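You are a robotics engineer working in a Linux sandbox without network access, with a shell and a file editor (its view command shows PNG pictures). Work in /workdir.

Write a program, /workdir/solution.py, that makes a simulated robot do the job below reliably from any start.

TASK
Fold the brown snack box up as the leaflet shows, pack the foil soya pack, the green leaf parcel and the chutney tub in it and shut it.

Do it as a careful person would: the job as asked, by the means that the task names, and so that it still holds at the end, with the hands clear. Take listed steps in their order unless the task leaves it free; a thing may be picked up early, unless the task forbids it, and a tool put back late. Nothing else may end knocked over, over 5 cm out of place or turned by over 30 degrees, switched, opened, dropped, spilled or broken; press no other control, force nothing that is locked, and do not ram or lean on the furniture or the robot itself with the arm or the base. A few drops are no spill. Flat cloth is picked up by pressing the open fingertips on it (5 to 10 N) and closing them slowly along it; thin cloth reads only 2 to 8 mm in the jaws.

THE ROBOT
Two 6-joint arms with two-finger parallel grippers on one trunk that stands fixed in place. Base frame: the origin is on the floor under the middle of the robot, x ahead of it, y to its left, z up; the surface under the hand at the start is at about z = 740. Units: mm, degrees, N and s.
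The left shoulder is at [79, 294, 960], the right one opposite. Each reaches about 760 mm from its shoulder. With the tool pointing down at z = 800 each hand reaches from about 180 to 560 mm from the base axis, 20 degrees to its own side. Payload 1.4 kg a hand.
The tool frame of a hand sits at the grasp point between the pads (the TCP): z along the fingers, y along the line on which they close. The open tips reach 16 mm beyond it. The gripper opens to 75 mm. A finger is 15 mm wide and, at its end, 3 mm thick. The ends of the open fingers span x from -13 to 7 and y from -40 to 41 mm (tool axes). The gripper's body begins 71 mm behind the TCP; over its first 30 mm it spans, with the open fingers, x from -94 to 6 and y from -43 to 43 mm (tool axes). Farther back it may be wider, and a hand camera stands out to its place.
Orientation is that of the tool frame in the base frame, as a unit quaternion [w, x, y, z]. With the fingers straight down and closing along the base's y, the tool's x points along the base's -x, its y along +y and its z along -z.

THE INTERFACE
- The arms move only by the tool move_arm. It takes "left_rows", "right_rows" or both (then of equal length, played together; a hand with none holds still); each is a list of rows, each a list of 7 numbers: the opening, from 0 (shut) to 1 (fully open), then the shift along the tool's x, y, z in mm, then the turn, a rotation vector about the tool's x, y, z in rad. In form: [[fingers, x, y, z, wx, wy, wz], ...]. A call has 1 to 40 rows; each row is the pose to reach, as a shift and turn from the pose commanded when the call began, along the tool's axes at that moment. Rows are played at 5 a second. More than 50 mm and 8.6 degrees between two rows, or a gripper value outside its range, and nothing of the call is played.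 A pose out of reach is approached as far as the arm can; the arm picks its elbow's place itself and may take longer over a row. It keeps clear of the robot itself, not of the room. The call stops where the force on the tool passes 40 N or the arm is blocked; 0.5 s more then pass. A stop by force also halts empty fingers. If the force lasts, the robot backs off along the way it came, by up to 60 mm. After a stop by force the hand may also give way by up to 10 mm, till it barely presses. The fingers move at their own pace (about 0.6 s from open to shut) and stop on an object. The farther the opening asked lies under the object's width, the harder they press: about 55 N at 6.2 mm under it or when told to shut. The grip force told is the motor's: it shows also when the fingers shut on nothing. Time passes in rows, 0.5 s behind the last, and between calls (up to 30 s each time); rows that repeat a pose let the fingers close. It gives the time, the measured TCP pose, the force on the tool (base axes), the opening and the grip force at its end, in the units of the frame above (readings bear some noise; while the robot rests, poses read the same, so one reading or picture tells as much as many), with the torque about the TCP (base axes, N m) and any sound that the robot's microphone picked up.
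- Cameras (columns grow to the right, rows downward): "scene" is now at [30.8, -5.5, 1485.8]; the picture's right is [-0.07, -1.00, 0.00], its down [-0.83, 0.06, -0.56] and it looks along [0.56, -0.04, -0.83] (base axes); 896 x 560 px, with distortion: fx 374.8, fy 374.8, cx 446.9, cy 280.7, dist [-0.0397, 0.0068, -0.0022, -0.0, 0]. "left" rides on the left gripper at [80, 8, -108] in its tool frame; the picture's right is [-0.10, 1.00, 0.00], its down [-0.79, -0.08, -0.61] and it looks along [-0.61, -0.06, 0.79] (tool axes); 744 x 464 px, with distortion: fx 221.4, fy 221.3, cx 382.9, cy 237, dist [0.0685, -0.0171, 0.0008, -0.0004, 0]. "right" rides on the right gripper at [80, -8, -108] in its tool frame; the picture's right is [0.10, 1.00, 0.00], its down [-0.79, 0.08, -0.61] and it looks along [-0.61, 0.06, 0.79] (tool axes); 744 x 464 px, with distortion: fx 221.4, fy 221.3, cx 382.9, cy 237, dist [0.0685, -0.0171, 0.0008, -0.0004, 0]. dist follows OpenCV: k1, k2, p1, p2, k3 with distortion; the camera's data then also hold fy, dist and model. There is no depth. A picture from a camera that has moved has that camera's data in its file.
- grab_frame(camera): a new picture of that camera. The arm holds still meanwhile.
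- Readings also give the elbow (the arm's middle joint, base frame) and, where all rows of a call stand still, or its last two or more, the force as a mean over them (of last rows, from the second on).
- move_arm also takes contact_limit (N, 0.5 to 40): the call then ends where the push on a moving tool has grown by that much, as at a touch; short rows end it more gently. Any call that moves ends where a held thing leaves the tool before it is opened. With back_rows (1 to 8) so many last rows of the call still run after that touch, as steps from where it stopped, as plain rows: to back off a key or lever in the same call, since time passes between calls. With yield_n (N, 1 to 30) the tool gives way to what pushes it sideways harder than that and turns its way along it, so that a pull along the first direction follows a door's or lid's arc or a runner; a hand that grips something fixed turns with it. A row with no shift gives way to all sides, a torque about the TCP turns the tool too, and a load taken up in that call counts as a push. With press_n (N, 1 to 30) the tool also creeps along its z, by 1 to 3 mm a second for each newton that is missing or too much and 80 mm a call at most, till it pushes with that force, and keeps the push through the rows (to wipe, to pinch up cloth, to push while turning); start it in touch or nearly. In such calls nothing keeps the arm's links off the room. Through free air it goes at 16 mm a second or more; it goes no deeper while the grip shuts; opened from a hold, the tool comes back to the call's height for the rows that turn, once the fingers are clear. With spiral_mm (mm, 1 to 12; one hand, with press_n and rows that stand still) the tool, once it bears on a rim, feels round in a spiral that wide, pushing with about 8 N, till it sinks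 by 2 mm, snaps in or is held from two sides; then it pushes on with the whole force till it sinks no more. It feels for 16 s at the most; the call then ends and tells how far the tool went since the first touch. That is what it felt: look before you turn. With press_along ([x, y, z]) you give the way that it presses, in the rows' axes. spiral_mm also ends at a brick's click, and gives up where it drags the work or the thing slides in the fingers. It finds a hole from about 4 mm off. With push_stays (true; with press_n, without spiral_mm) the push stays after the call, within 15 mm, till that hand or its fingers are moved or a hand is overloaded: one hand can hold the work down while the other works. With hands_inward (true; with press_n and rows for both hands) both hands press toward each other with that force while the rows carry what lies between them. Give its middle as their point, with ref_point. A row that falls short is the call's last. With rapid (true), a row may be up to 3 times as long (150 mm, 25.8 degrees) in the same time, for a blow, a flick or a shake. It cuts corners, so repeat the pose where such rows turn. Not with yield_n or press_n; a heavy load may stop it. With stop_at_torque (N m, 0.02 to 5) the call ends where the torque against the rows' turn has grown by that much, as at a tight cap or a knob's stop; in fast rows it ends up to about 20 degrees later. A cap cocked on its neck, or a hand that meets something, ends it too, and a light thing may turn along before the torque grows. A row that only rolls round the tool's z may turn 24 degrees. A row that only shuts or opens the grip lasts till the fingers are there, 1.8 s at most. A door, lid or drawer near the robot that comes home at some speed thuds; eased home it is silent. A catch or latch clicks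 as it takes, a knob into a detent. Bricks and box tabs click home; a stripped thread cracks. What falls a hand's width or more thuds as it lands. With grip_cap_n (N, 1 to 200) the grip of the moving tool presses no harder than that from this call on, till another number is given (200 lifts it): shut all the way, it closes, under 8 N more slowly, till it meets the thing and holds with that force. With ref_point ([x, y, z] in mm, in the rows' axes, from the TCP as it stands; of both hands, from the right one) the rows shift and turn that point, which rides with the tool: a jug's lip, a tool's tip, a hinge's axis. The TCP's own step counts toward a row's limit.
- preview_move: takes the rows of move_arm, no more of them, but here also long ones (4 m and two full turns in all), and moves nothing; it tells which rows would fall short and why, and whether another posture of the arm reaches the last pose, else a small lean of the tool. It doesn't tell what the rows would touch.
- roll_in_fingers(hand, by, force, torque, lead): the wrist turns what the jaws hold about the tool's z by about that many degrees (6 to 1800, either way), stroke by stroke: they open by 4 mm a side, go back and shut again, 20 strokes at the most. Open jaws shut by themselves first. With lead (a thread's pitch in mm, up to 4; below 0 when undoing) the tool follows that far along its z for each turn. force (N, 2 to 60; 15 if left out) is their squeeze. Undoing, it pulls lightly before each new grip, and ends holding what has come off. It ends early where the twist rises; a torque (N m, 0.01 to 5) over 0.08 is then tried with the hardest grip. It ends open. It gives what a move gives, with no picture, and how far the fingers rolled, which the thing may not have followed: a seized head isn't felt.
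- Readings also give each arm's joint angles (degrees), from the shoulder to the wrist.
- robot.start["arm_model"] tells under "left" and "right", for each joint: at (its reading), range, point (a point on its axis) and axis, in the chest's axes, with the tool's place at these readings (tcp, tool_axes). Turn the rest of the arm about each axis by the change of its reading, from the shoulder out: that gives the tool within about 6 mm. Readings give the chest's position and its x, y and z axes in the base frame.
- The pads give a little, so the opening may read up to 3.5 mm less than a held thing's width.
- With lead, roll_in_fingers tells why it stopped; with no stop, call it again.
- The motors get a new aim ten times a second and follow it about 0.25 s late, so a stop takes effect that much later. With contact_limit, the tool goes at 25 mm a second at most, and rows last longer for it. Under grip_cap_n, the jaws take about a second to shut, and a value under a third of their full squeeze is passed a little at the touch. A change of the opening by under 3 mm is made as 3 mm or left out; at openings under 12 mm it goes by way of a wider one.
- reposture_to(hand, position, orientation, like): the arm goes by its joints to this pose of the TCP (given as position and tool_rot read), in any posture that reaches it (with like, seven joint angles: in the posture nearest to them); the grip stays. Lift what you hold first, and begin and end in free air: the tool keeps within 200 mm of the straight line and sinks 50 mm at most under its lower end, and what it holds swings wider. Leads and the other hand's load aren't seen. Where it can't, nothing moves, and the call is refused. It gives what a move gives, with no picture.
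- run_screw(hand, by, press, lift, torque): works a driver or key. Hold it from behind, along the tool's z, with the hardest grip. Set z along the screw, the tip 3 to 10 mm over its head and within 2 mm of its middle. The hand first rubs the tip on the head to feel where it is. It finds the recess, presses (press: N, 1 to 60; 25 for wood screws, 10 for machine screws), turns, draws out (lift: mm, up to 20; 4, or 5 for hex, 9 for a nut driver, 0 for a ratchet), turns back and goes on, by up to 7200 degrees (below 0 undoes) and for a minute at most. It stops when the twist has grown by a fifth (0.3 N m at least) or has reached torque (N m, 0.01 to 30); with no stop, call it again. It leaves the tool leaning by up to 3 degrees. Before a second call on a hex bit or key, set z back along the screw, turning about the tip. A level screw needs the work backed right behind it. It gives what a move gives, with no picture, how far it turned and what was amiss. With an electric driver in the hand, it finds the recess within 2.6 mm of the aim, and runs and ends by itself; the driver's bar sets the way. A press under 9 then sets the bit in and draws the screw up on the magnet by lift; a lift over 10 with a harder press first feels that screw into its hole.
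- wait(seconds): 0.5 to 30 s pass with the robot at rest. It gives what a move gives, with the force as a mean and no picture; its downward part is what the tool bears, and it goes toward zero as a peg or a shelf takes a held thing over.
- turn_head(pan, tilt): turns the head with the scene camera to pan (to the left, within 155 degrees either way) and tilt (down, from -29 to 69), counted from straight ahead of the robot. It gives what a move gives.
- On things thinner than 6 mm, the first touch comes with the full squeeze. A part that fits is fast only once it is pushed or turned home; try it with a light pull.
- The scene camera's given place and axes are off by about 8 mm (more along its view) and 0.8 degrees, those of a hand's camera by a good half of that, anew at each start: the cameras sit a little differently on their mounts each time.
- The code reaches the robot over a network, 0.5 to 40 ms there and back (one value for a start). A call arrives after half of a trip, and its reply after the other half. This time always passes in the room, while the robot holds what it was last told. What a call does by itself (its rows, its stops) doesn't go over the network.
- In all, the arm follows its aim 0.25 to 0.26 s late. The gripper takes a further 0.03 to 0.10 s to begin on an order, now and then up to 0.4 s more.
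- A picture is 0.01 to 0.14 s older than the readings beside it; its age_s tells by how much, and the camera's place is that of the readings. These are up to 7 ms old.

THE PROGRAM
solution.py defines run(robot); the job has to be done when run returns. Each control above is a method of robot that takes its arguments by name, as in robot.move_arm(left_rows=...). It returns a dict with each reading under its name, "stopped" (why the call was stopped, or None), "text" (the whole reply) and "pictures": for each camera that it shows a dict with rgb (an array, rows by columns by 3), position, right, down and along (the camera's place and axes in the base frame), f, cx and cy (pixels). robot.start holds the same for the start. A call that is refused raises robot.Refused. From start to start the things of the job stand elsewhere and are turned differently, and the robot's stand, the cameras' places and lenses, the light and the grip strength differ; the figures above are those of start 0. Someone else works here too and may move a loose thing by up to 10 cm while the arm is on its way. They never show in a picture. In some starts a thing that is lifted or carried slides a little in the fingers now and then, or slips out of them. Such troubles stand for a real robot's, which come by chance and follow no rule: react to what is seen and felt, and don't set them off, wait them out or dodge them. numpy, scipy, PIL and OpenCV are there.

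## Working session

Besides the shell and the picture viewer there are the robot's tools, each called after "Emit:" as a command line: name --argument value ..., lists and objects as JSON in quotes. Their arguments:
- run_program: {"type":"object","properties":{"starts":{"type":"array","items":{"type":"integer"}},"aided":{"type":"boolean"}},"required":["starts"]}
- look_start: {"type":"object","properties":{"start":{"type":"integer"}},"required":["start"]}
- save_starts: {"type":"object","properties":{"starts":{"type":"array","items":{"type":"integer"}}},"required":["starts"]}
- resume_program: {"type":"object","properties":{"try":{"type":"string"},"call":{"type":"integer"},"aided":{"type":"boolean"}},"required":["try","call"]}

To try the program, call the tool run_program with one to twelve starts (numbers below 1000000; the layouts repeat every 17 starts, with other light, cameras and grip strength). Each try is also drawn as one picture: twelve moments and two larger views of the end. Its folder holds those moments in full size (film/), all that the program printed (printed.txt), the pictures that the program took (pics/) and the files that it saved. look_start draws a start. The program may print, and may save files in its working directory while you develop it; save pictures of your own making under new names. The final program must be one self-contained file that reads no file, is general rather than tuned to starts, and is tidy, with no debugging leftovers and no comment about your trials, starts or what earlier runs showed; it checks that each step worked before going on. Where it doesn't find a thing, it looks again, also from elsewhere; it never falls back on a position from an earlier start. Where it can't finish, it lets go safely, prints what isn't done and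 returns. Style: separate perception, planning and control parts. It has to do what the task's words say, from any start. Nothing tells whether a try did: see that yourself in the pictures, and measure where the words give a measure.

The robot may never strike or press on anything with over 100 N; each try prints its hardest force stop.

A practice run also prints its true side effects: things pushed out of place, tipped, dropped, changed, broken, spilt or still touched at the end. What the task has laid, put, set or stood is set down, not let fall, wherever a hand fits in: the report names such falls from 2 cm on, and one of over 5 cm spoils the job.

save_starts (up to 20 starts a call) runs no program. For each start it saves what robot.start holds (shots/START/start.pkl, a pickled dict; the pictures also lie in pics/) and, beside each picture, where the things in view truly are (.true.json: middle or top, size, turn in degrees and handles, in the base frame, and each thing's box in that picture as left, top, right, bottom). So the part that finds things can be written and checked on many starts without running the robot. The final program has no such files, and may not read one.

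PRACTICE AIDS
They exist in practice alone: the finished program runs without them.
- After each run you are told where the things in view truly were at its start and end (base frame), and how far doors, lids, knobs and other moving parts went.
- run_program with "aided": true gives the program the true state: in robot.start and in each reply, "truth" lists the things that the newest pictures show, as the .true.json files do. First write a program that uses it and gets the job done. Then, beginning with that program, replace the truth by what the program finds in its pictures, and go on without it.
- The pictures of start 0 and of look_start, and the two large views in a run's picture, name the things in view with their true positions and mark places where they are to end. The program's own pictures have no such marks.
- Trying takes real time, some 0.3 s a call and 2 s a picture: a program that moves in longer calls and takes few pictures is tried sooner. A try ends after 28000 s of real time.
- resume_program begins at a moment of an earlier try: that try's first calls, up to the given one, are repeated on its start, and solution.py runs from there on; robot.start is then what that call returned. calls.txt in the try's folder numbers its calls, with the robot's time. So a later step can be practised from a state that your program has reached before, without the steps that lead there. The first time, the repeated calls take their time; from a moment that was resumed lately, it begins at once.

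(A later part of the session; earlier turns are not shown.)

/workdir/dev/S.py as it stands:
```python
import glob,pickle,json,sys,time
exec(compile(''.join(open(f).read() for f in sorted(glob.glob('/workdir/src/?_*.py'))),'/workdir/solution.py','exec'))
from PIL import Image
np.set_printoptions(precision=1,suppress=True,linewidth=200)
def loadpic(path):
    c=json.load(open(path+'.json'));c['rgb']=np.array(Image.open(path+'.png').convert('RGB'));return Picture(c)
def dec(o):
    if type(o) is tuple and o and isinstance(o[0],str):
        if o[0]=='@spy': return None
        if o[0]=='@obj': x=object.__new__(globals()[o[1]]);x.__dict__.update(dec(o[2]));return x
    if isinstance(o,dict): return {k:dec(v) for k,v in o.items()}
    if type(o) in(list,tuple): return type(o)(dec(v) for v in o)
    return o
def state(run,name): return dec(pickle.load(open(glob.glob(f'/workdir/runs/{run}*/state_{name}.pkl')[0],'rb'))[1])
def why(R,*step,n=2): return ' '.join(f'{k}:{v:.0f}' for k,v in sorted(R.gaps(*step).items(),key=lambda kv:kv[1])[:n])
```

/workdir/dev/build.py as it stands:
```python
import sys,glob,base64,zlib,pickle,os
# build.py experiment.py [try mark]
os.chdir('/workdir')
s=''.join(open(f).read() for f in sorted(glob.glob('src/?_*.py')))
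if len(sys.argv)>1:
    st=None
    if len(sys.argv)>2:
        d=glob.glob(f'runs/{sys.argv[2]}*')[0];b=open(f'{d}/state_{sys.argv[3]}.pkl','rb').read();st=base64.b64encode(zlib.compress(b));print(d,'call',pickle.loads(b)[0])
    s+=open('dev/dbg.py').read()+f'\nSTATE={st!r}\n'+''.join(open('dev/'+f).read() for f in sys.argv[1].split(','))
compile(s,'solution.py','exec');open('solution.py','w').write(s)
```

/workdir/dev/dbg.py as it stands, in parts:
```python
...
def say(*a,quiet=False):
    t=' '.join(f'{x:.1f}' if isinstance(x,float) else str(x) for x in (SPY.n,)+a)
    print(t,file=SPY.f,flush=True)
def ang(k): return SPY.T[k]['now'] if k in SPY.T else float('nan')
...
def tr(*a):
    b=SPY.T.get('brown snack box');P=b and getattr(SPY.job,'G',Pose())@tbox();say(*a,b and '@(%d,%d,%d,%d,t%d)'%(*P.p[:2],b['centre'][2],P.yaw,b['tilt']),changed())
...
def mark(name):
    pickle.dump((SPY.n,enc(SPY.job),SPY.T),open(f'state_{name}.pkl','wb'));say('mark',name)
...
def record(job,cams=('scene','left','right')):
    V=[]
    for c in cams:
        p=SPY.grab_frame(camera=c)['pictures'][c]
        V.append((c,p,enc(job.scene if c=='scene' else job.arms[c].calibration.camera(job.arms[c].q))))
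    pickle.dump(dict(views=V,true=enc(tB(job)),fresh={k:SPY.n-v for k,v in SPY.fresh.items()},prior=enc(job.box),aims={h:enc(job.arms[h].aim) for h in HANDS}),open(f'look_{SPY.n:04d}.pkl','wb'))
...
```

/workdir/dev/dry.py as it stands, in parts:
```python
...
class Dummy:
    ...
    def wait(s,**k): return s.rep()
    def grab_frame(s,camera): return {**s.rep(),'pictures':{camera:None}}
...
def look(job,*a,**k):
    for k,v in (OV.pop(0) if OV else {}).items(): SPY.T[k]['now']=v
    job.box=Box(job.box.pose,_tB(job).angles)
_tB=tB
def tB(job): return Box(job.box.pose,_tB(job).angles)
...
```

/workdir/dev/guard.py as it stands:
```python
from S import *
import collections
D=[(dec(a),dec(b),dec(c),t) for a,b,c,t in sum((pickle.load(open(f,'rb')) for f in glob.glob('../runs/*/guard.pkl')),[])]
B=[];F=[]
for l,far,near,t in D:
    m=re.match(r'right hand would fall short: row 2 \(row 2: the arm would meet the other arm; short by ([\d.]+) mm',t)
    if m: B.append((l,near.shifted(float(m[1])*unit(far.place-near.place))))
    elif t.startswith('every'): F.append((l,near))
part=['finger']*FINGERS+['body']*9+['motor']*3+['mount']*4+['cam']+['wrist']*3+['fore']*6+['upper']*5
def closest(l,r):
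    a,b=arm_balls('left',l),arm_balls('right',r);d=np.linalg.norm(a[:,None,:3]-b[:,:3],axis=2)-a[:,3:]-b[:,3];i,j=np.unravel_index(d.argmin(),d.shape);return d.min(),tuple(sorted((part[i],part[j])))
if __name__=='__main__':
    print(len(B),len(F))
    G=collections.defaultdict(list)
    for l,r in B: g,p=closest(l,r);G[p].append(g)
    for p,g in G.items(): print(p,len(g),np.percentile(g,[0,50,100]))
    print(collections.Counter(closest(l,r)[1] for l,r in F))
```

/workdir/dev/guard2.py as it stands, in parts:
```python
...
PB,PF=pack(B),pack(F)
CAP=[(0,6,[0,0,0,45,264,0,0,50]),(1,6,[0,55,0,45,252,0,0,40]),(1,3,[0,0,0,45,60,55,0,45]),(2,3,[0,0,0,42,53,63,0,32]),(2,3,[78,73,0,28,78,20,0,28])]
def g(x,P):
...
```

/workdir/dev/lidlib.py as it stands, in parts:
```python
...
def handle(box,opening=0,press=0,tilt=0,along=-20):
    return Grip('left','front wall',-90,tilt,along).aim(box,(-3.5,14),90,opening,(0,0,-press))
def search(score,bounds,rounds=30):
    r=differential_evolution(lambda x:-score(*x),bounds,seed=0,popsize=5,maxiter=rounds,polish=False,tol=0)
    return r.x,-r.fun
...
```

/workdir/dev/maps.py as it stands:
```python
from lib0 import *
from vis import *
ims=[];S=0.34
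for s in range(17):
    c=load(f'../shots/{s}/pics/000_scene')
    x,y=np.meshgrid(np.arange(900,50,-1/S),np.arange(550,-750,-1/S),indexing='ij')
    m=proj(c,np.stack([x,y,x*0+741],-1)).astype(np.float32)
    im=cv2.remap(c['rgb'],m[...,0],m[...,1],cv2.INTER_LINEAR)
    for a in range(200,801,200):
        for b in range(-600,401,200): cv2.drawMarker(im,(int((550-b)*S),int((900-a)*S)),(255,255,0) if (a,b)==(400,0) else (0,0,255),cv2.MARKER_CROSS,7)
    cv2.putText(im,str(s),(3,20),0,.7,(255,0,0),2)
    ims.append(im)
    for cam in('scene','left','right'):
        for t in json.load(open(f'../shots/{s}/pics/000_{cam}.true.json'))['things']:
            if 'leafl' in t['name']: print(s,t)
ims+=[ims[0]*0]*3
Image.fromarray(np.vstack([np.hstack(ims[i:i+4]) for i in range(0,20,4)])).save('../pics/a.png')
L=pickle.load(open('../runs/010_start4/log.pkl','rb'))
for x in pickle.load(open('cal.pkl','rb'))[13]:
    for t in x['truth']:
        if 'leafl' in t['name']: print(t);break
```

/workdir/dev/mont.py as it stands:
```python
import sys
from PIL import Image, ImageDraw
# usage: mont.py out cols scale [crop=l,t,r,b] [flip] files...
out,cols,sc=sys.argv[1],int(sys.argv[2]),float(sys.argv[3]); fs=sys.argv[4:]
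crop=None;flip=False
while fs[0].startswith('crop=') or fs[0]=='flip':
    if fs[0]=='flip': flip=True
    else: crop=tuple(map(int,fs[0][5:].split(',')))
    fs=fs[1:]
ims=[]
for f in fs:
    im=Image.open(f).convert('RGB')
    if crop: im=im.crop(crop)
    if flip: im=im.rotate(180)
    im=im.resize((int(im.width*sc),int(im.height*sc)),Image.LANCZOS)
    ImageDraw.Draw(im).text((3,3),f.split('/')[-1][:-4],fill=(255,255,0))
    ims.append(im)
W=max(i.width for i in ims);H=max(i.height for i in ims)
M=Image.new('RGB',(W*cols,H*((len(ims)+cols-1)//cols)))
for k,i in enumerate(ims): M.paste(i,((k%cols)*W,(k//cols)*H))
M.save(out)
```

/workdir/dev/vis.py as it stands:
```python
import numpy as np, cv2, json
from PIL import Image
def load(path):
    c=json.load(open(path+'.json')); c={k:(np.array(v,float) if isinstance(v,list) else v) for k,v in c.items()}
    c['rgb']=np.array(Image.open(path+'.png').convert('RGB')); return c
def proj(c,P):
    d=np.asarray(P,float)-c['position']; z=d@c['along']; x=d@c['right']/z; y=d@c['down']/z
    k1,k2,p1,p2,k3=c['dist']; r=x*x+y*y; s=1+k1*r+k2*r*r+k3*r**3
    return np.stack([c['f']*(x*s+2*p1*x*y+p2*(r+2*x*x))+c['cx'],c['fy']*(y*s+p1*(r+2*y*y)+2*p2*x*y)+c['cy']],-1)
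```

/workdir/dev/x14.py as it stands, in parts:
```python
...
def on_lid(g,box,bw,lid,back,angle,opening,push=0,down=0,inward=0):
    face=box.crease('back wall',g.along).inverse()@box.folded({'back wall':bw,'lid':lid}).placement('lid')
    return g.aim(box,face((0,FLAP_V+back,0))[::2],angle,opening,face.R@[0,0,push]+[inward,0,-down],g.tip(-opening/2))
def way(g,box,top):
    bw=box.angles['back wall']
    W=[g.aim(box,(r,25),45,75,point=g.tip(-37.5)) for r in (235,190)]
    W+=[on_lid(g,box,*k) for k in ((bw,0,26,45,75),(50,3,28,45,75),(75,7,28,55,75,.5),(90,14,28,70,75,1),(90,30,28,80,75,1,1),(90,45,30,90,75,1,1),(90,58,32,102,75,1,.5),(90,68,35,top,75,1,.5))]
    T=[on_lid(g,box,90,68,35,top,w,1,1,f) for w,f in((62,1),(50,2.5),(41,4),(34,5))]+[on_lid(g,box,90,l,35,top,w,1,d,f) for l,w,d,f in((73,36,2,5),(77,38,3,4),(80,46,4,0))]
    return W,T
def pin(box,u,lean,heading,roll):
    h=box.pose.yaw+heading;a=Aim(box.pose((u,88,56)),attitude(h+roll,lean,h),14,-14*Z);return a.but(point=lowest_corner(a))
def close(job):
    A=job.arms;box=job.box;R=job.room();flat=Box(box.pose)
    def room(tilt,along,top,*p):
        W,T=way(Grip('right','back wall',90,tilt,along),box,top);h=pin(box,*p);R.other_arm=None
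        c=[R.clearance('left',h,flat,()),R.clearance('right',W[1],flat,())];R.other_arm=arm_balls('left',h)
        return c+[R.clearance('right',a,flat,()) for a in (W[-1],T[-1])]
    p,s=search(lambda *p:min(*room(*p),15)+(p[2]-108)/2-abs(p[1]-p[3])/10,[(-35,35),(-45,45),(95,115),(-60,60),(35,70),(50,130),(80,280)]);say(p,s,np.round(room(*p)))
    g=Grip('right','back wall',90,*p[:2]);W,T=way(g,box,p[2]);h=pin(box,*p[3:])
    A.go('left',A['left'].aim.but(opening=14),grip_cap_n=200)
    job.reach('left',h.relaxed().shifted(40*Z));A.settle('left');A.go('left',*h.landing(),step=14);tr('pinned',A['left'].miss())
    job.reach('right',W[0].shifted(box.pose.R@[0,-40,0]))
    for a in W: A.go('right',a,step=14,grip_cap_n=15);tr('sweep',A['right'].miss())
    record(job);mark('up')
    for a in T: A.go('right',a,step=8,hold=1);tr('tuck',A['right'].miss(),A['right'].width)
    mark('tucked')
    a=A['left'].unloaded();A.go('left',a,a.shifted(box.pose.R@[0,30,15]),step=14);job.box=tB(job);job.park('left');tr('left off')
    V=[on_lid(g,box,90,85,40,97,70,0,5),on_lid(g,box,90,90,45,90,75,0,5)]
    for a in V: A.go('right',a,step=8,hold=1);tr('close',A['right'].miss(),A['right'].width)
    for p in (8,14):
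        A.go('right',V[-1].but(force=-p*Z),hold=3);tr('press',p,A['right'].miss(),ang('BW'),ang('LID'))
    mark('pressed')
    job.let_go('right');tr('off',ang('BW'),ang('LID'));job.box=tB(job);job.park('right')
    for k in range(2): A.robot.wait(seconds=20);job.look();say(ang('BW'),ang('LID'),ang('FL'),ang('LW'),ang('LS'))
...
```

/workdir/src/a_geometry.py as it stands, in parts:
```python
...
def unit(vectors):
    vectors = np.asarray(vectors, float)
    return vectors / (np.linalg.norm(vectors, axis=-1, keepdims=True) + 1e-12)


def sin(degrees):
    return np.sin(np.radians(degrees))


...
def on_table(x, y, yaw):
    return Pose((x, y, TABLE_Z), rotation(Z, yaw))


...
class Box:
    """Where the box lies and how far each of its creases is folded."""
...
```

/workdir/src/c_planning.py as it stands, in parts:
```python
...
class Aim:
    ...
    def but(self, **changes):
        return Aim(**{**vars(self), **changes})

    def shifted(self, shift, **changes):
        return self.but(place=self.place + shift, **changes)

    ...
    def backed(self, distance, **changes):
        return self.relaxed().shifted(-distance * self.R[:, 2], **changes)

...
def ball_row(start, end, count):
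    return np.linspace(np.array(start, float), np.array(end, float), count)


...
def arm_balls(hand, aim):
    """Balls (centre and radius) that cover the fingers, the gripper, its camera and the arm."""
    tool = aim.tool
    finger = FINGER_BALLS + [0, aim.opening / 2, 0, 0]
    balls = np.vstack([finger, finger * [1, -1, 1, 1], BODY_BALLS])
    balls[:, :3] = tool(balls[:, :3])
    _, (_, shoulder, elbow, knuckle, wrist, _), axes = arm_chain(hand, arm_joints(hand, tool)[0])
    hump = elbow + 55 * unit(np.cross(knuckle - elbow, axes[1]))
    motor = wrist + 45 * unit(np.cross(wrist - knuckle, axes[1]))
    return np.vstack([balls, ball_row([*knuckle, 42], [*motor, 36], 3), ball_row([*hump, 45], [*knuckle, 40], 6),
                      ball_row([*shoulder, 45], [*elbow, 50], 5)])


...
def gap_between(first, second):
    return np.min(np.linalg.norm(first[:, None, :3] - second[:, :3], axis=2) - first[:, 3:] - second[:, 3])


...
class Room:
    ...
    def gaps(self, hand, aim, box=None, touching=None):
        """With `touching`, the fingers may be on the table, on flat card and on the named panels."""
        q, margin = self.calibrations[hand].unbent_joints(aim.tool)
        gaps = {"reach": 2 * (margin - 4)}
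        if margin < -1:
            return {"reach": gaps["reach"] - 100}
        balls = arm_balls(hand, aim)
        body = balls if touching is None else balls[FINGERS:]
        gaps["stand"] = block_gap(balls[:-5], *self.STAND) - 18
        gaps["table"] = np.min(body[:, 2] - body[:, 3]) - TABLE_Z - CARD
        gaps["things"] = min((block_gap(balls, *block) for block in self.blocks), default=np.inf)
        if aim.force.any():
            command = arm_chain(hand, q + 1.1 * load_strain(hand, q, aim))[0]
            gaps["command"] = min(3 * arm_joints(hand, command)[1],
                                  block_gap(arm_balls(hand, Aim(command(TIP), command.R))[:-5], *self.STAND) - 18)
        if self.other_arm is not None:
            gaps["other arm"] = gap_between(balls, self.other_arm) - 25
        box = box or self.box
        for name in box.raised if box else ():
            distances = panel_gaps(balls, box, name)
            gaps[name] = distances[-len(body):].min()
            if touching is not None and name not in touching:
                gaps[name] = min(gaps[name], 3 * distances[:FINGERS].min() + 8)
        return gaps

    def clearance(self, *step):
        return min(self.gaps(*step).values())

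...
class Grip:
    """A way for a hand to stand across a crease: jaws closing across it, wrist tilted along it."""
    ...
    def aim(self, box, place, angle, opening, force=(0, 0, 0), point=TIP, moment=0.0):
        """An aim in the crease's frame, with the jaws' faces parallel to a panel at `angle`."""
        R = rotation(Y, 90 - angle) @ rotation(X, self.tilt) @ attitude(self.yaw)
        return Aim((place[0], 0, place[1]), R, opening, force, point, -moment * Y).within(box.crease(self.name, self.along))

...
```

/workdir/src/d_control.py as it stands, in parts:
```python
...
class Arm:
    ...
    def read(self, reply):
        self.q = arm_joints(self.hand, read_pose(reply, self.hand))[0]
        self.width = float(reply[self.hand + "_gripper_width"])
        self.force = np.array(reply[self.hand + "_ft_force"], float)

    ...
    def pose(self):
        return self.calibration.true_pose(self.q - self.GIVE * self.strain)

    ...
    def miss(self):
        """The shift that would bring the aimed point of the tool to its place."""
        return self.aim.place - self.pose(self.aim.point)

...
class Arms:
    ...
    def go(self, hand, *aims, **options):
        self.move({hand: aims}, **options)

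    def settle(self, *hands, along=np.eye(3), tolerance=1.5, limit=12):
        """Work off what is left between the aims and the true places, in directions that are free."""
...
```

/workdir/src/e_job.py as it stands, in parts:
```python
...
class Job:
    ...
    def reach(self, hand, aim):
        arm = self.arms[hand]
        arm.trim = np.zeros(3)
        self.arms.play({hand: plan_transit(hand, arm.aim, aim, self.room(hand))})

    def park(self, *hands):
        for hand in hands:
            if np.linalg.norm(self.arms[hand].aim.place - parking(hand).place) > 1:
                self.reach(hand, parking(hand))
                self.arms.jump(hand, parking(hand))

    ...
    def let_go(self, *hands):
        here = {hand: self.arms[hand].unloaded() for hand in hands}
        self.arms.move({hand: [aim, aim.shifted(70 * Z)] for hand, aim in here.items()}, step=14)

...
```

```bash
cd /workdir/dev; cat >> guard2.py <<'EOF'
EOF
python - <<'EOF'
s=open('guard2.py').read().split('x0=')[0]
exec(s)
CAP[:]=[(0,5,[0,0,0,48,264,0,0,68]),(1,5,[0,30,0,78,252,0,0,42]),(2,2,[31,34,0,38,62,68,0,36])]
for c in ([0,30,0,78],[0,20,0,72],[0,30,0,66]):
    CAP[1][2][:4]=c;x=np.array([c[2] for c in CAP],float).ravel();print(c,np.percentile(g(x,PB),[0,5,25,50,75,95,98,100]))
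EOF
python maps.py
```

```text
[0, 30, 0, 78] [-49.7 -24.9  -9.   -0.7   5.7  14.5  16.8  27. ]
[0, 20, 0, 72] [-50.5 -22.7  -8.5  -0.2   5.9  15.6  18.3  33.4]
[0, 30, 0, 66] [-43.7 -21.2  -7.7   0.2   6.   15.9  21.5  36. ]
```

View /workdir/pics/a.png

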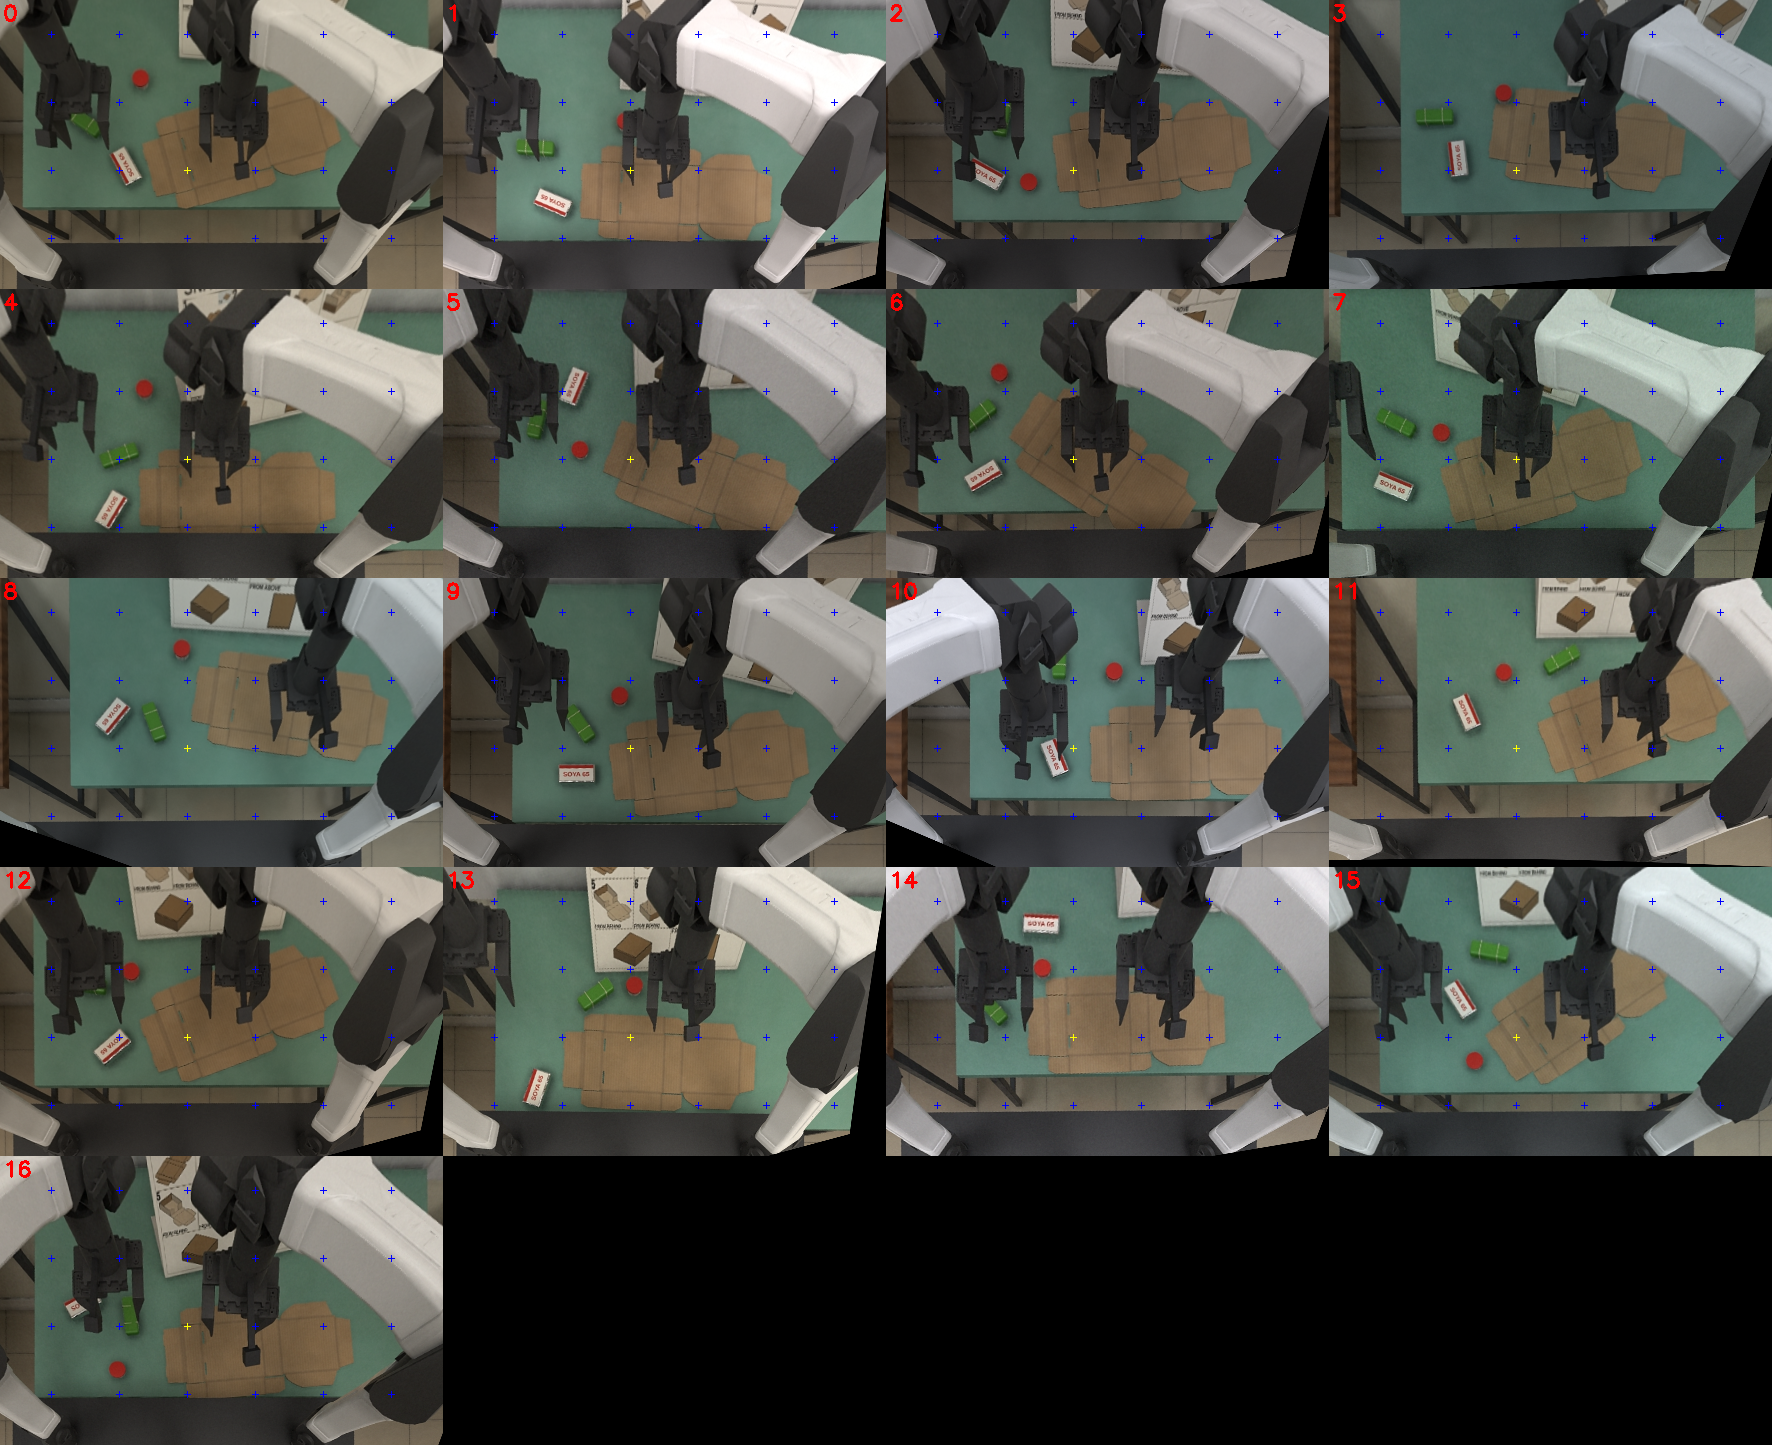

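```bash
cd /workdir/dev; python - <<'EOF'
f='../src/c_planning.py';s=open(f).read()
s=s.replace("""    hump = elbow + 55 * unit(np.cross(knuckle - elbow, axes[1]))
    motor = wrist + 45 * unit(np.cross(wrist - knuckle, axes[1]))
    return np.vstack([balls, ball_row([*knuckle, 42], [*motor, 36], 3), ball_row([*hump, 45], [*knuckle, 40], 6),
                      ball_row([*shoulder, 45], [*elbow, 50], 5)])""","""    hump = elbow + 30 * unit(np.cross(knuckle - elbow, axes[1]))
    motor = knuckle + 0.84 * (wrist - knuckle) + 68 * unit(np.cross(wrist - knuckle, axes[1]))
    return np.vstack([balls, ball_row([*knuckle, 42], [*motor, 36], 3), ball_row([*hump, 76], [*knuckle, 42], 6),
                      ball_row([*shoulder, 48], [*elbow, 68], 5)])""").replace("gap_between(balls, self.other_arm) - 25","gap_between(balls, self.other_arm) - 20")
open(f,'w').write(s)
s=open('x14.py').read()
s=s.replace("(35,70),(50,130)","(35,60),(50,130)").replace("(p[2]-108)/2","(p[2]-108)/3")
s+="""
def experiment(job): close(job)
"""
open('x14.py','w').write(s)
EOF
python build.py lidlib.py,x13.py,x14.py 060 packed; python dry.py | head -3
```

```text
runs/060_start6 call 452
452 [ 32.1  -4.6  95.   48.5  59.9 101.2 262.9] 1.3 [32. 50. 12. 11.]
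471 mark up
478 mark tucked
```

```bash
cd /workdir/dev; cat > t10.py <<'EOF'
from S import *
exec(open('lidlib.py').read());PL={};exec(open('x14.py').read())
job=state('060','packed');R=job.room();R.blocks=[]
def room(x,y,th,tilt,along,top,*p):
    box=Box(on_table(x,y,th),job.box.angles);flat=Box(box.pose)
    W,T=way(Grip('right','back wall',YAW,tilt,along),box,top);h=pin(box,*p);R.other_arm=None
    c=[R.clearance('left',h,flat,()),R.clearance('right',W[1],flat,())];R.other_arm=arm_balls('left',h)
    return c+[R.clearance('right',a,flat,()) for a in (W[-1],T[3])]
for YAW,th in ((90,(-25,-5)),(90,(-5,10)),(90,(10,35)),(-90,(-25,35))):
    p,s=search(lambda *p:min(*room(*p),10)+(p[5]-108)/2-abs(p[4]-p[6])/10-abs(p[3])/10,[(370,420),(-90,30),th,(-35,35),(-45,45),(95,120),(-60,60),(30,65),(40,140),(80,280)],40);print(YAW,p,round(s),np.round(room(*p)))
EOF
time python t10.py
```

```text
90 [385.9 -80.   -7.4   3.7   2.8 102.5 -18.6  64.4 120.7  99.4] 5 [15. 59. 10. 15.]
90 [380.7 -74.3  -0.6   8.9  19.1 106.4 -10.1  63.1 111.4  95.2] 5 [14. 71. 14. 21.]
90 [415.    9.9  31.8  33.3 -16.6 119.7  19.4  60.5  51.2 264.7] 9 [45. 60. 13. 14.]
-90 [370.3 -84.8   8.4  -0.1 -44.1 119.9 -42.7  52.8 113.8 192.5] -115 [ -29. -120. -116. -119.]
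real	0m32.819s
user	0m32.918s
sys	0m0.040s
```

```bash
cd /workdir/dev; python - <<'EOF'
s=open('x14.py').read()
i=s.index("    p,s=search(");j=s.index("\n",i)
s=s[:i]+"    p=np.array([8.9,19,106,-10,62,111,95]);say(np.round(room(*p)))"+s[j:]
s=s.replace("def experiment(job): close(job)","""def experiment(job):
    A=job.arms;h=handle(job.box,30).shifted(14*Z);A.go('left',A['left'].aim.but(opening=30),grip_cap_n=200);job.reach('left',h.backed(50));A.go('left',h,step=12);A.go('left',h.but(opening=0),hold=5,grip_cap_n=50)
    h=handle(Box(on_table(381,-74,0)),30).shifted(14*Z);A.go('left',h.but(opening=0),step=12);A.settle('left',along=[X,Y]);A.go('left',h,h,h,h.shifted(50*Z),step=14);job.look();mark('placed')
    close(job)""")
s=s.replace("tr('pinned',A['left'].miss())","record(job,['right']);tr('pinned',A['left'].miss())")
open('x14.py','w').write(s)
EOF
python build.py lidlib.py,x13.py,x14.py 060 packed; sed -i 's/job.box=Box(job.box.pose,_tB(job).angles)/job.box=Box(on_table(*eval(os.environ["P"])) if "P" in os.environ else job.box.pose,_tB(job).angles)/' dry.py; P=381,-74,0 python dry.py
```

```text
runs/060_start6 call 452
459 mark placed
459 [15. 69. 12. -5.]
479 mark up
486 mark tucked
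493 mark pressed
497 22.5 2.3 61.8 88.8 88.8
498 22.5 2.3 61.8 88.8 88.8
498 mark end
```

```bash
cd /workdir/dev; sed -i 's/\[on_lid(g,box,90,l,35,top,w,1,d,f) for l,w,d,f in/[on_lid(g,box,90,l,35,top-(l-68)*.3,w,1,d,f) for l,w,d,f in/' x14.py; python build.py lidlib.py,x13.py,x14.py 060 packed; P=381,-74,0 python dry.py | head -2
```

```text
runs/060_start6 call 452
459 mark placed
459 [15. 69. 12.  1.]
```

Emit:
resume_program --try "060_start6" --call 452 --aided true

```text
start 6: the program ran to its end; ended at 920 s after 40 calls; force stops 1, the hardest at 54 N; side effects: snack box lid is still touched; snack box flap is still touched; green table is still touched; picture: runs/063_start6/film.png
truly, at the start (base frame, mm): brown snack box middle [414.0, -35.0, 741.0], turned 146.0 degrees; foil soya pack middle [343.0, 250.0, 750.0], turned 120.0 degrees; brown snack box inside top [413.0, -37.0, 743.0], turned 146.0 degrees; green leaf parcel middle [519.0, 263.0, 750.0], turned 127.0 degrees; chutney tub middle [639.0, 199.0, 750.0], turned -158.0 degrees; brown snack box right back ear middle [254.0, -69.0, 741.0], turned to 0.0 degrees (shut 90.0, open 0.0); brown snack box right side middle [321.0, 29.0, 741.0], turned to 0.0 degrees (shut 90.0, open 0.0); brown snack box back wall middle [347.0, -133.0, 741.0], turned to -0.0 degrees (shut 90.0, open 0.0); brown snack box right lid wing middle [197.0, -171.0, 741.0], turned to 0.0 degrees (shut 90.0, open 0.0); brown snack box right front ear middle [387.0, 126.0, 741.0], turned to -0.0 degrees (shut 90.0, open 0.0); brown snack box lid middle [284.0, -226.0, 741.0], turned to -0.0 degrees (shut 90.0, open 0.0); brown snack box left back ear middle [441.0, -196.0, 741.0], turned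 to 0.0 degrees (shut 90.0, open 0.0); brown snack box front wall middle [481.0, 62.0, 741.0], turned to -0.0 degrees (shut 90.0, open 0.0); brown snack box left side middle [507.0, -99.0, 741.0], turned to -0.0 degrees (shut 90.0, open 0.0); brown snack box left lid wing middle [366.0, -287.0, 741.0], turned to 0.0 degrees (shut 90.0, open 0.0); brown snack box wall top middle [498.0, 87.0, 741.0], turned to -0.0 degrees (shut 90.0, open 0.0)
truly, at the end (base frame, mm): brown snack box middle [373.0, -126.0, 741.0], turned 179.0 degrees; foil soya pack middle [417.0, 276.0, 750.0], turned 118.0 degrees; brown snack box inside top [373.0, -128.0, 743.0], turned 179.0 degrees; green leaf parcel middle [417.0, -106.0, 753.0], turned 99.0 degrees; chutney tub middle [639.0, 199.0, 750.0], turned -158.0 degrees; brown snack box lid flap middle [376.0, -23.0, 806.0], turned to -0.4 degrees (shut 90.0, open 0.0); brown snack box wall top middle [375.0, -38.0, 795.0], turned to 78.0 degrees (shut 90.0, open 0.0); brown snack box front wall middle [375.0, -35.0, 768.0], turned to 89.6 degrees (shut 90.0, open 0.0); brown snack box inner wall middle [375.0, -42.0, 770.0], turned to 101.1 degrees (shut 90.0, open 0.0); brown snack box lid middle [373.0, -131.0, 800.0], turned to 86.3 degrees (shut 90.0, open 0.0); brown snack box left lid wing middle [456.0, -128.0, 779.0], turned to 88.8 degrees (shut 90.0, open 0.0); brown snack box left side middle [460.0, -128.0, 768.0], turned to 89.0 degrees (shut 90.0, open 0.0); brown snack box right lid wing middle [290.0, -124.0, 779.0], turned to 87.8 degrees (shut 90.0, open 0.0); brown snack box right side middle [286.0, -124.0, 768.0], turned to 89.0 degrees (shut 90.0, open 0.0); brown snack box left back ear middle [429.0,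 -215.0, 769.0], turned to 91.1 degrees (shut 90.0, open 0.0); brown snack box back wall middle [371.0, -218.0, 768.0], turned to 90.3 degrees (shut 90.0, open 0.0)
truly, parts that move: brown snack box right back ear turns from 90 (shut) to 0 (open) degrees: 0 at the start, 0 to 90.7 on the way, 89.1 at the end; brown snack box right side turns from 90 (shut) to 0 (open) degrees: 0 at the start, 0 to 89 on the way, 89 at the end; brown snack box back wall turns from 90 (shut) to 0 (open) degrees: -0 at the start, -0 to 90.5 on the way, 90.3 at the end; brown snack box right lid wing turns from 90 (shut) to 0 (open) degrees: 0 at the start, 0 to 87.8 on the way, 87.8 at the end; brown snack box right front ear turns from 90 (shut) to 0 (open) degrees: -0 at the start, -0 to 89.6 on the way, 89.6 at the end; brown snack box lid turns from 90 (shut) to 0 (open) degrees: -0 at the start, -0 to 86.3 on the way, 86.3 at the end; brown snack box left back ear turns from 90 (shut) to 0 (open) degrees: 0 at the start, 0 to 91.3 on the way, 91.1 at the end; brown snack box front wall turns from 90 (shut) to 0 (open) degrees: -0 at the start, -0 to 90.3 on the way, 89.6 at the end
```

```bash
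bash /workdir/dev/L
```

```text
/workdir/runs/063_start6
461 look @(384,-71,741,0,t0) RS=89 LS=89 RFE=90 LFE=90 RBE=91 LBE=89 FW=90 WT=78 IW=101 BW=22 LID=2 RW=88 LW=89 FL=62
461 mark placed
461 [18. 69. 12.  1.]
469 pinned [-2.3 -0.3 -0.3] @(384,-71,741,0,t0) 
471 sweep [ 0.9 -0.8  2.5] @(384,-71,741,0,t0) 
472 sweep [ 3.3 -2.3  2.5] @(384,-71,741,0,t0) BW=37 LID=4
473 sweep [ 2.  -1.6  1.7] @(384,-71,741,0,t0) BW=43
474 sweep [2.4 0.1 2. ] @(384,-71,742,0,t0) LID=9
475 sweep [-0.1 -3.3 -1.6] @(384,-71,741,0,t0) LID=13
476 sweep [ 1.9 -2.1 -0.4] @(384,-71,741,0,t0) BW=90
477 sweep [ 2.1 -1.1  0.1] @(384,-71,741,0,t0) LID=28
478 sweep [ 2.1 -1.6  0.7] @(384,-71,741,0,t0) LID=44
479 sweep [ 1.7 -2.9 -0.8] @(384,-71,741,0,t0) LID=57
480 sweep [  1.9   6.  -12. ] @(384,-71,741,0,t0) LID=67 FL=48
483 mark up
484 tuck [ 0.1  2.7 -7.8] 68.1 @(384,-71,741,0,t0) BW=85 LID=69 FL=37
485 tuck [ 0.1 -1.4 -7.8] 68.1 @(384,-71,741,0,t0) 
486 tuck [  0.2  -3.1 -10.1] 67.3 @(384,-71,741,0,t0) LID=67 FL=39
487 tuck [ -0.1  -1.1 -15.8] 66.0 @(384,-71,741,0,t0) RBE=89 LID=64 FL=44
488 tuck [  0.    1.8 -24.7] 66.8 @(384,-71,741,0,t0) FL=40
489 ! stopped stopped in row 3 (right hand): the held thing left the tool; the commanded pose is now the measured one
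490 tuck [ 5.9 20.3  1.2] 39.5 @(380,-116,741,0,t0) BW=87 LID=82 FL=-18
491 tuck [ 4.2  6.9 15.3] 45.5 @(380,-115,741,0,t0) LBE=91 BW=90 LID=86 FL=-5
491 mark tucked
492 ! stopped stopped in row 12 (left hand): the force on the tool passed its limit at 54 N (the readings are from after the stop); the commanded pose is now the measured one
492 Stopped('stopped in row 12 (left hand): the force on the tool passed its limit at 54 N (the readings are from after the stop); the commanded pose is now the measured one') ['experiment:close(job)', "close:a=A['left'].unloaded();A.go('left',a,a.shifted(box.pose.R@[0", 'go:self.move({hand: aims}, **options)', 'move:self.play({hand: path[1:] + path[-1:] * hold for hand, path ', 'play:raise (Slipped if slipped else Stopped)(trouble)']
492 end @(380,-115,741,0,t0) FL=-0
492 mark end
```

```bash
cd /workdir; ls runs/063_start6/pics/*.png | tail -3; python dev/mont.py pics/a.png 2 0.8 $(ls runs/063_start6/pics/*.png | tail -2)
```

```text
runs/063_start6/pics/539_scene.png
runs/063_start6/pics/540_left.png
runs/063_start6/pics/541_right.png
```

View /workdir/pics/a.png

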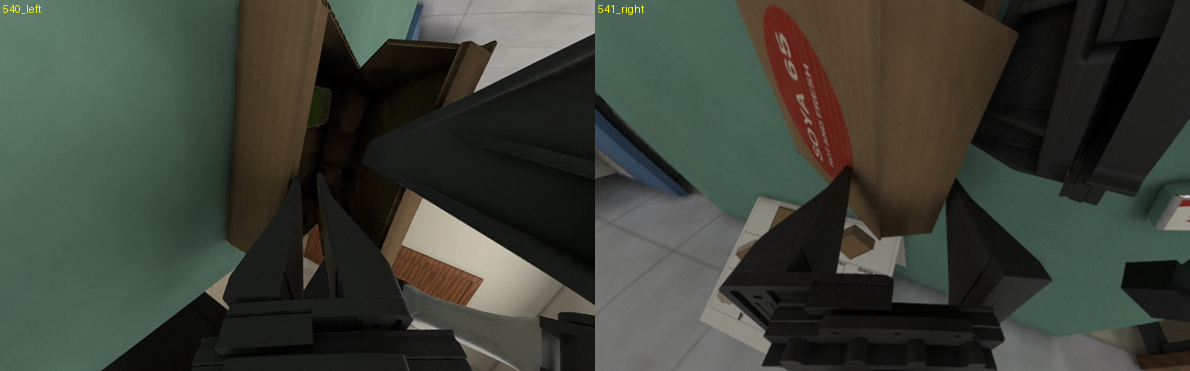

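```bash
cd /workdir/dev; cat > x16.py <<'EOF'
def jaw(b,g,top,fl):
    k=g+top-90;return min(75,b*sin(fl)/sin(fl-k)+3)
def experiment(job):
    A=job.arms;job.look();box=job.box;g=Grip('right','back wall',90,20,0);top=112
    W=way(g,box,top)[0][:-1]+[on_lid(g,box,90,69,38,top,75,1,.5)]
    T=[on_lid(g,box,90,90-gp,38,top,jaw(38,gp,top,fl),1,d,f) for gp,fl,d,f in((21,80,0,.5),(20,90,0,1),(19,98,0,1),(16,98,1,1),(14,98,2,1),(14,98,4,1),(14,108,4,2),(14,120,4,3),(11,110,4,2))]
    say([round(job.room().clearance('right',a,Box(box.pose),())) for a in W+T])
    h=handle(box,30).shifted(14*Z);A.go('left',h,step=12);A.settle('left');A.go('left',h.but(opening=0),hold=5,grip_cap_n=50);A.go('left',h.but(opening=0,force=-10*Z))
    job.reach('right',W[0].shifted(box.pose.R@[0,-40,0]))
    A.go('right',*W[:7],step=14,grip_cap_n=15);tr('sweep',A['right'].miss())
    A.go('left',h.but(opening=0),h,h,h,h.shifted(35*Z),h.shifted(60*Z+box.pose.R@[0,60,0]),step=14);job.box=tB(job);job.park('left');record(job,['scene']);tr('free');mark('up')
    for a in W[7:]+T: A.go('right',a,step=8,hold=1);SPY.grab_frame(camera='scene');tr('tuck',A['right'].miss(),A['right'].width,SPY.T['FW']['centre'][1])
    mark('tucked')
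    V=[on_lid(g,box,90,85,40,97,70,0,5),on_lid(g,box,90,90,45,90,75,0,5)]
    for a in V: A.go('right',a,step=8,hold=1);tr('close',A['right'].miss(),A['right'].width)
    A.go('right',V[-1].but(force=-10*Z),hold=3);tr('press',A['right'].miss(),ang('BW'),ang('LID'))
    mark('pressed')
    job.let_go('right');tr('off',ang('BW'),ang('LID'));job.box=tB(job);job.park('right')
    for k in range(2): A.robot.wait(seconds=20);job.look();say(ang('BW'),ang('LID'),ang('FL'))
EOF
python build.py lidlib.py,x13.py,x14.py,x16.py 063 placed; python dry.py | head -3
```

```text
runs/063_start6 call 461
461 [67, 67, 68, 73, 91, 86, 79, 69, 51, 34, 36, 38, 39, 41, 42, 42, 42, 43, 43]
472 mark up
496 mark tucked
```

Emit:
resume_program --try "063_start6" --call 461 --aided true

```text
start 6: the program ran to its end; ended at 890 s after 9 calls; force stops 0; side effects: snack box front is still touched; snack box inner is still touched; snack box lid is still touched; foil soya pack was let fall 3 cm into its place; picture: runs/064_start6/film.png
truly, at the start (base frame, mm): brown snack box middle [414.0, -35.0, 741.0], turned 146.0 degrees; foil soya pack middle [343.0, 250.0, 750.0], turned 120.0 degrees; brown snack box inside top [413.0, -37.0, 743.0], turned 146.0 degrees; green leaf parcel middle [519.0, 263.0, 750.0], turned 127.0 degrees; chutney tub middle [639.0, 199.0, 750.0], turned -158.0 degrees; brown snack box right back ear middle [254.0, -69.0, 741.0], turned to 0.0 degrees (shut 90.0, open 0.0); brown snack box right side middle [321.0, 29.0, 741.0], turned to 0.0 degrees (shut 90.0, open 0.0); brown snack box back wall middle [347.0, -133.0, 741.0], turned to -0.0 degrees (shut 90.0, open 0.0); brown snack box right lid wing middle [197.0, -171.0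, 741.0], turned to 0.0 degrees (shut 90.0, open 0.0); brown snack box right front ear middle [387.0, 126.0, 741.0], turned to -0.0 degrees (shut 90.0, open 0.0); brown snack box lid middle [284.0, -226.0, 741.0], turned to -0.0 degrees (shut 90.0, open 0.0); brown snack box left back ear middle [441.0, -196.0, 741.0], turned to 0.0 degrees (shut 90.0, open 0.0); brown snack box front wall middle [481.0, 62.0, 741.0], turned to -0.0 degrees (shut 90.0, open 0.0); brown snack box left side middle [507.0, -99.0, 741.0], turned to -0.0 degrees (shut 90.0, open 0.0); brown snack box left lid wing middle [366.0, -287.0, 741.0], turned to 0.0 degrees (shut 90.0, open 0.0); brown snack box wall top middle [498.0, 87.0, 741.0], turned to -0.0 degrees (shut 90.0, open 0.0)
truly, at the end (base frame, mm): brown snack box middle [378.0, -82.0, 743.0], turned 179.0 degrees; foil soya pack middle [417.0, 276.0, 750.0], turned 118.0 degrees; brown snack box inside top [378.0, -84.0, 744.0], turned 179.0 degrees; green leaf parcel middle [422.0, -65.0, 754.0], turned 100.0 degrees; chutney tub middle [639.0, 199.0, 750.0], turned -158.0 degrees; brown snack box lid flap middle [378.0, -79.0, 956.0], turned to 62.3 degrees (shut 90.0, open 0.0); brown snack box inner wall middle [380.0, 3.0, 770.0], turned to 102.4 degrees (shut 90.0, open 0.0); brown snack box front wall middle [380.0, 10.0, 768.0], turned to 89.7 degrees (shut 90.0, open 0.0); brown snack box wall top middle [380.0, 7.0, 795.0], turned to 77.9 degrees (shut 90.0, open 0.0); brown snack box right front ear middle [322.0, 8.0, 769.0], turned to 89.6 degrees (shut 90.0, open 0.0); brown snack box lid middle [377.0, -137.0, 876.0], turned to 23.1 degrees (shut 90.0, open 0.0); brown snack box left side middle [465.0,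 -84.0, 769.0], turned to 88.8 degrees (shut 90.0, open 0.0); brown snack box left lid wing middle [460.0, -118.0, 870.0], turned to 88.8 degrees (shut 90.0, open 0.0); brown snack box right lid wing middle [295.0, -115.0, 871.0], turned to 87.5 degrees (shut 90.0, open 0.0); brown snack box right side middle [291.0, -80.0, 769.0], turned to 88.8 degrees (shut 90.0, open 0.0); brown snack box back wall middle [376.0, -173.0, 771.0], turned to 90.5 degrees (shut 90.0, open 0.0)
truly, parts that move: brown snack box right back ear turns from 90 (shut) to 0 (open) degrees: 0 at the start, 0 to 90.7 on the way, 90.7 at the end; brown snack box right side turns from 90 (shut) to 0 (open) degrees: 0 at the start, 0 to 88.8 on the way, 88.8 at the end; brown snack box back wall turns from 90 (shut) to 0 (open) degrees: -0 at the start, -0 to 90.5 on the way, 90.5 at the end; brown snack box right lid wing turns from 90 (shut) to 0 (open) degrees: 0 at the start, 0 to 87.5 on the way, 87.5 at the end; brown snack box right front ear turns from 90 (shut) to 0 (open) degrees: -0 at the start, -0 to 89.6 on the way, 89.6 at the end; brown snack box lid turns from 90 (shut) to 0 (open) degrees: -0 at the start, -0 to 23.1 on the way, 23.1 at the end; brown snack box left back ear turns from 90 (shut) to 0 (open) degrees: 0 at the start, 0 to 89.2 on the way, 89.2 at the end; brown snack box front wall turns from 90 (shut) to 0 (open) degrees: -0 at the start, -0 to 89.8 on the way, 89.7 at the end
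```

```bash
bash /workdir/dev/L
```

```text
/workdir/runs/064_start6
463 look @(384,-71,741,0,t0) RS=89 LS=89 RFE=90 LFE=90 RBE=91 LBE=89 FW=90 WT=78 IW=101 BW=22 LID=2 RW=88 LW=89 FL=62
463 [67, 67, 68, 73, 91, 86, 79, 69, 51, 34, 36, 38, 39, 41, 42, 42, 42, 43, 43]
469 sweep [ 0.4  9.3 -7.1] @(384,-71,743,0,t1) LID=23
470 ! left hand out of reach, approached as far as the arm can row 2 (row 2: the arm would meet the other arm; short by 15.0 mm and 1.0 degrees)
470 Stopped('left hand out of reach, approached as far as the arm can') ["experiment:A.go('left',h.but(opening=0),h,h,h,h.shifted(35*Z),h.shifted", 'go:self.move({hand: aims}, **options)', 'move:self.play({hand: path[1:] + path[-1:] * hold for hand, path ', 'play:raise (Slipped if slipped else Stopped)(trouble)']
470 end @(384,-71,743,0,t1) 
470 mark end
```

```bash
cd /workdir/dev; sed -i 's/\*W\[:7\]/*W[:6]/; s/W\[7:\]+T/W[6:]+T/' x16.py; sed -i "s/^    job.reach('right',W\[0\].shifted/    say([round(job.room('right').clearance('right',a,Box(box.pose),())) for a in W[4:7]])\n&/" x16.py; python build.py lidlib.py,x13.py,x14.py,x16.py 063 placed; python dry.py | head -2
```

```text
runs/063_start6 call 461
461 [67, 67, 68, 73, 91, 86, 79, 69, 51, 34, 36, 38, 39, 41, 42, 42, 42, 43, 43]
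466 [91, 26, -33]
```

Emit:
resume_program --try "063_start6" --call 461 --aided true

```text
start 6: the program ran to its end; ended at 970 s after 52 calls; force stops 0; side effects: none; picture: runs/065_start6/film.png
truly, at the start (base frame, mm): brown snack box middle [414.0, -35.0, 741.0], turned 146.0 degrees; foil soya pack middle [343.0, 250.0, 750.0], turned 120.0 degrees; brown snack box inside top [413.0, -37.0, 743.0], turned 146.0 degrees; green leaf parcel middle [519.0, 263.0, 750.0], turned 127.0 degrees; chutney tub middle [639.0, 199.0, 750.0], turned -158.0 degrees; brown snack box right back ear middle [254.0, -69.0, 741.0], turned to 0.0 degrees (shut 90.0, open 0.0); brown snack box right side middle [321.0, 29.0, 741.0], turned to 0.0 degrees (shut 90.0, open 0.0); brown snack box back wall middle [347.0, -133.0, 741.0], turned to -0.0 degrees (shut 90.0, open 0.0); brown snack box right lid wing middle [197.0, -171.0, 741.0], turned to 0.0 degrees (shut 90.0, open 0.0); brown snack box right front ear middle [387.0, 126.0, 741.0], turned to -0.0 degrees (shut 90.0, open 0.0); brown snack box lid middle [284.0, -226.0, 741.0], turned to -0.0 degrees (shut 90.0, open 0.0); brown snack box left back ear middle [441.0, -196.0, 741.0], turned to 0.0 degrees (shut 90.0, open 0.0); brown snack box front wall middle [481.0, 62.0, 741.0], turned to -0.0 degrees (shut 90.0, open 0.0); brown snack box left side middle [507.0, -99.0, 741.0], turned to -0.0 degrees (shut 90.0, open 0.0); brown snack box left lid wing middle [366.0, -287.0, 741.0], turned to 0.0 degrees (shut 90.0, open 0.0); brown snack box wall top middle [498.0, 87.0, 741.0], turned to -0.0 degrees (shut 90.0, open 0.0)
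truly, at the end (base frame, mm): brown snack box middle [374.0, -112.0, 741.0], turned 178.0 degrees; foil soya pack middle [417.0, 276.0, 750.0], turned 118.0 degrees; brown snack box inside top [374.0, -113.0, 743.0], turned 178.0 degrees; green leaf parcel middle [418.0, -94.0, 753.0], turned 99.0 degrees; chutney tub middle [639.0, 199.0, 750.0], turned -158.0 degrees; brown snack box lid flap middle [366.0, -298.0, 955.0], turned to 38.9 degrees (shut 90.0, open 0.0); brown snack box right lid wing middle [285.0, -254.0, 863.0], turned to 87.9 degrees (shut 90.0, open 0.0); brown snack box lid middle [367.0, -276.0, 853.0], turned to 35.8 degrees (shut 90.0, open 0.0); brown snack box left lid wing middle [450.0, -261.0, 863.0], turned to 88.8 degrees (shut 90.0, open 0.0); brown snack box right back ear middle [313.0, -198.0, 768.0], turned to 88.7 degrees (shut 90.0, open 0.0); brown snack box back wall middle [369.0, -225.0, 757.0], turned to 34.5 degrees (shut 90.0, open 0.0); brown snack box left back ear middle [428.0, -203.0, 768.0], turned to 88.7 degrees (shut 90.0, open 0.0); brown snack box right side middle [287.0, -108.0, 768.0], turned to 89.1 degrees (shut 90.0, open 0.0)
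truly, parts that move: brown snack box right back ear turns from 90 (shut) to 0 (open) degrees: 0 at the start, 0 to 90.7 on the way, 88.7 at the end; brown snack box right side turns from 90 (shut) to 0 (open) degrees: 0 at the start, 0 to 89.1 on the way, 89.1 at the end; brown snack box back wall turns from 90 (shut) to 0 (open) degrees: -0 at the start, -0 to 90.5 on the way, 34.5 at the end; brown snack box right lid wing turns from 90 (shut) to 0 (open) degrees: 0 at the start, 0 to 87.9 on the way, 87.9 at the end; brown snack box right front ear turns from 90 (shut) to 0 (open) degrees: -0 at the start, -0 to 89.7 on the way, 89.6 at the end; brown snack box lid turns from 90 (shut) to 0 (open) degrees: -0 at the start, -0 to 87.8 on the way, 35.8 at the end; brown snack box left back ear turns from 90 (shut) to 0 (open) degrees: 0 at the start, 0 to 90 on the way, 88.7 at the end; brown snack box front wall turns from 90 (shut) to 0 (open) degrees: -0 at the start, -0 to 90.1 on the way, 89.6 at the end
```

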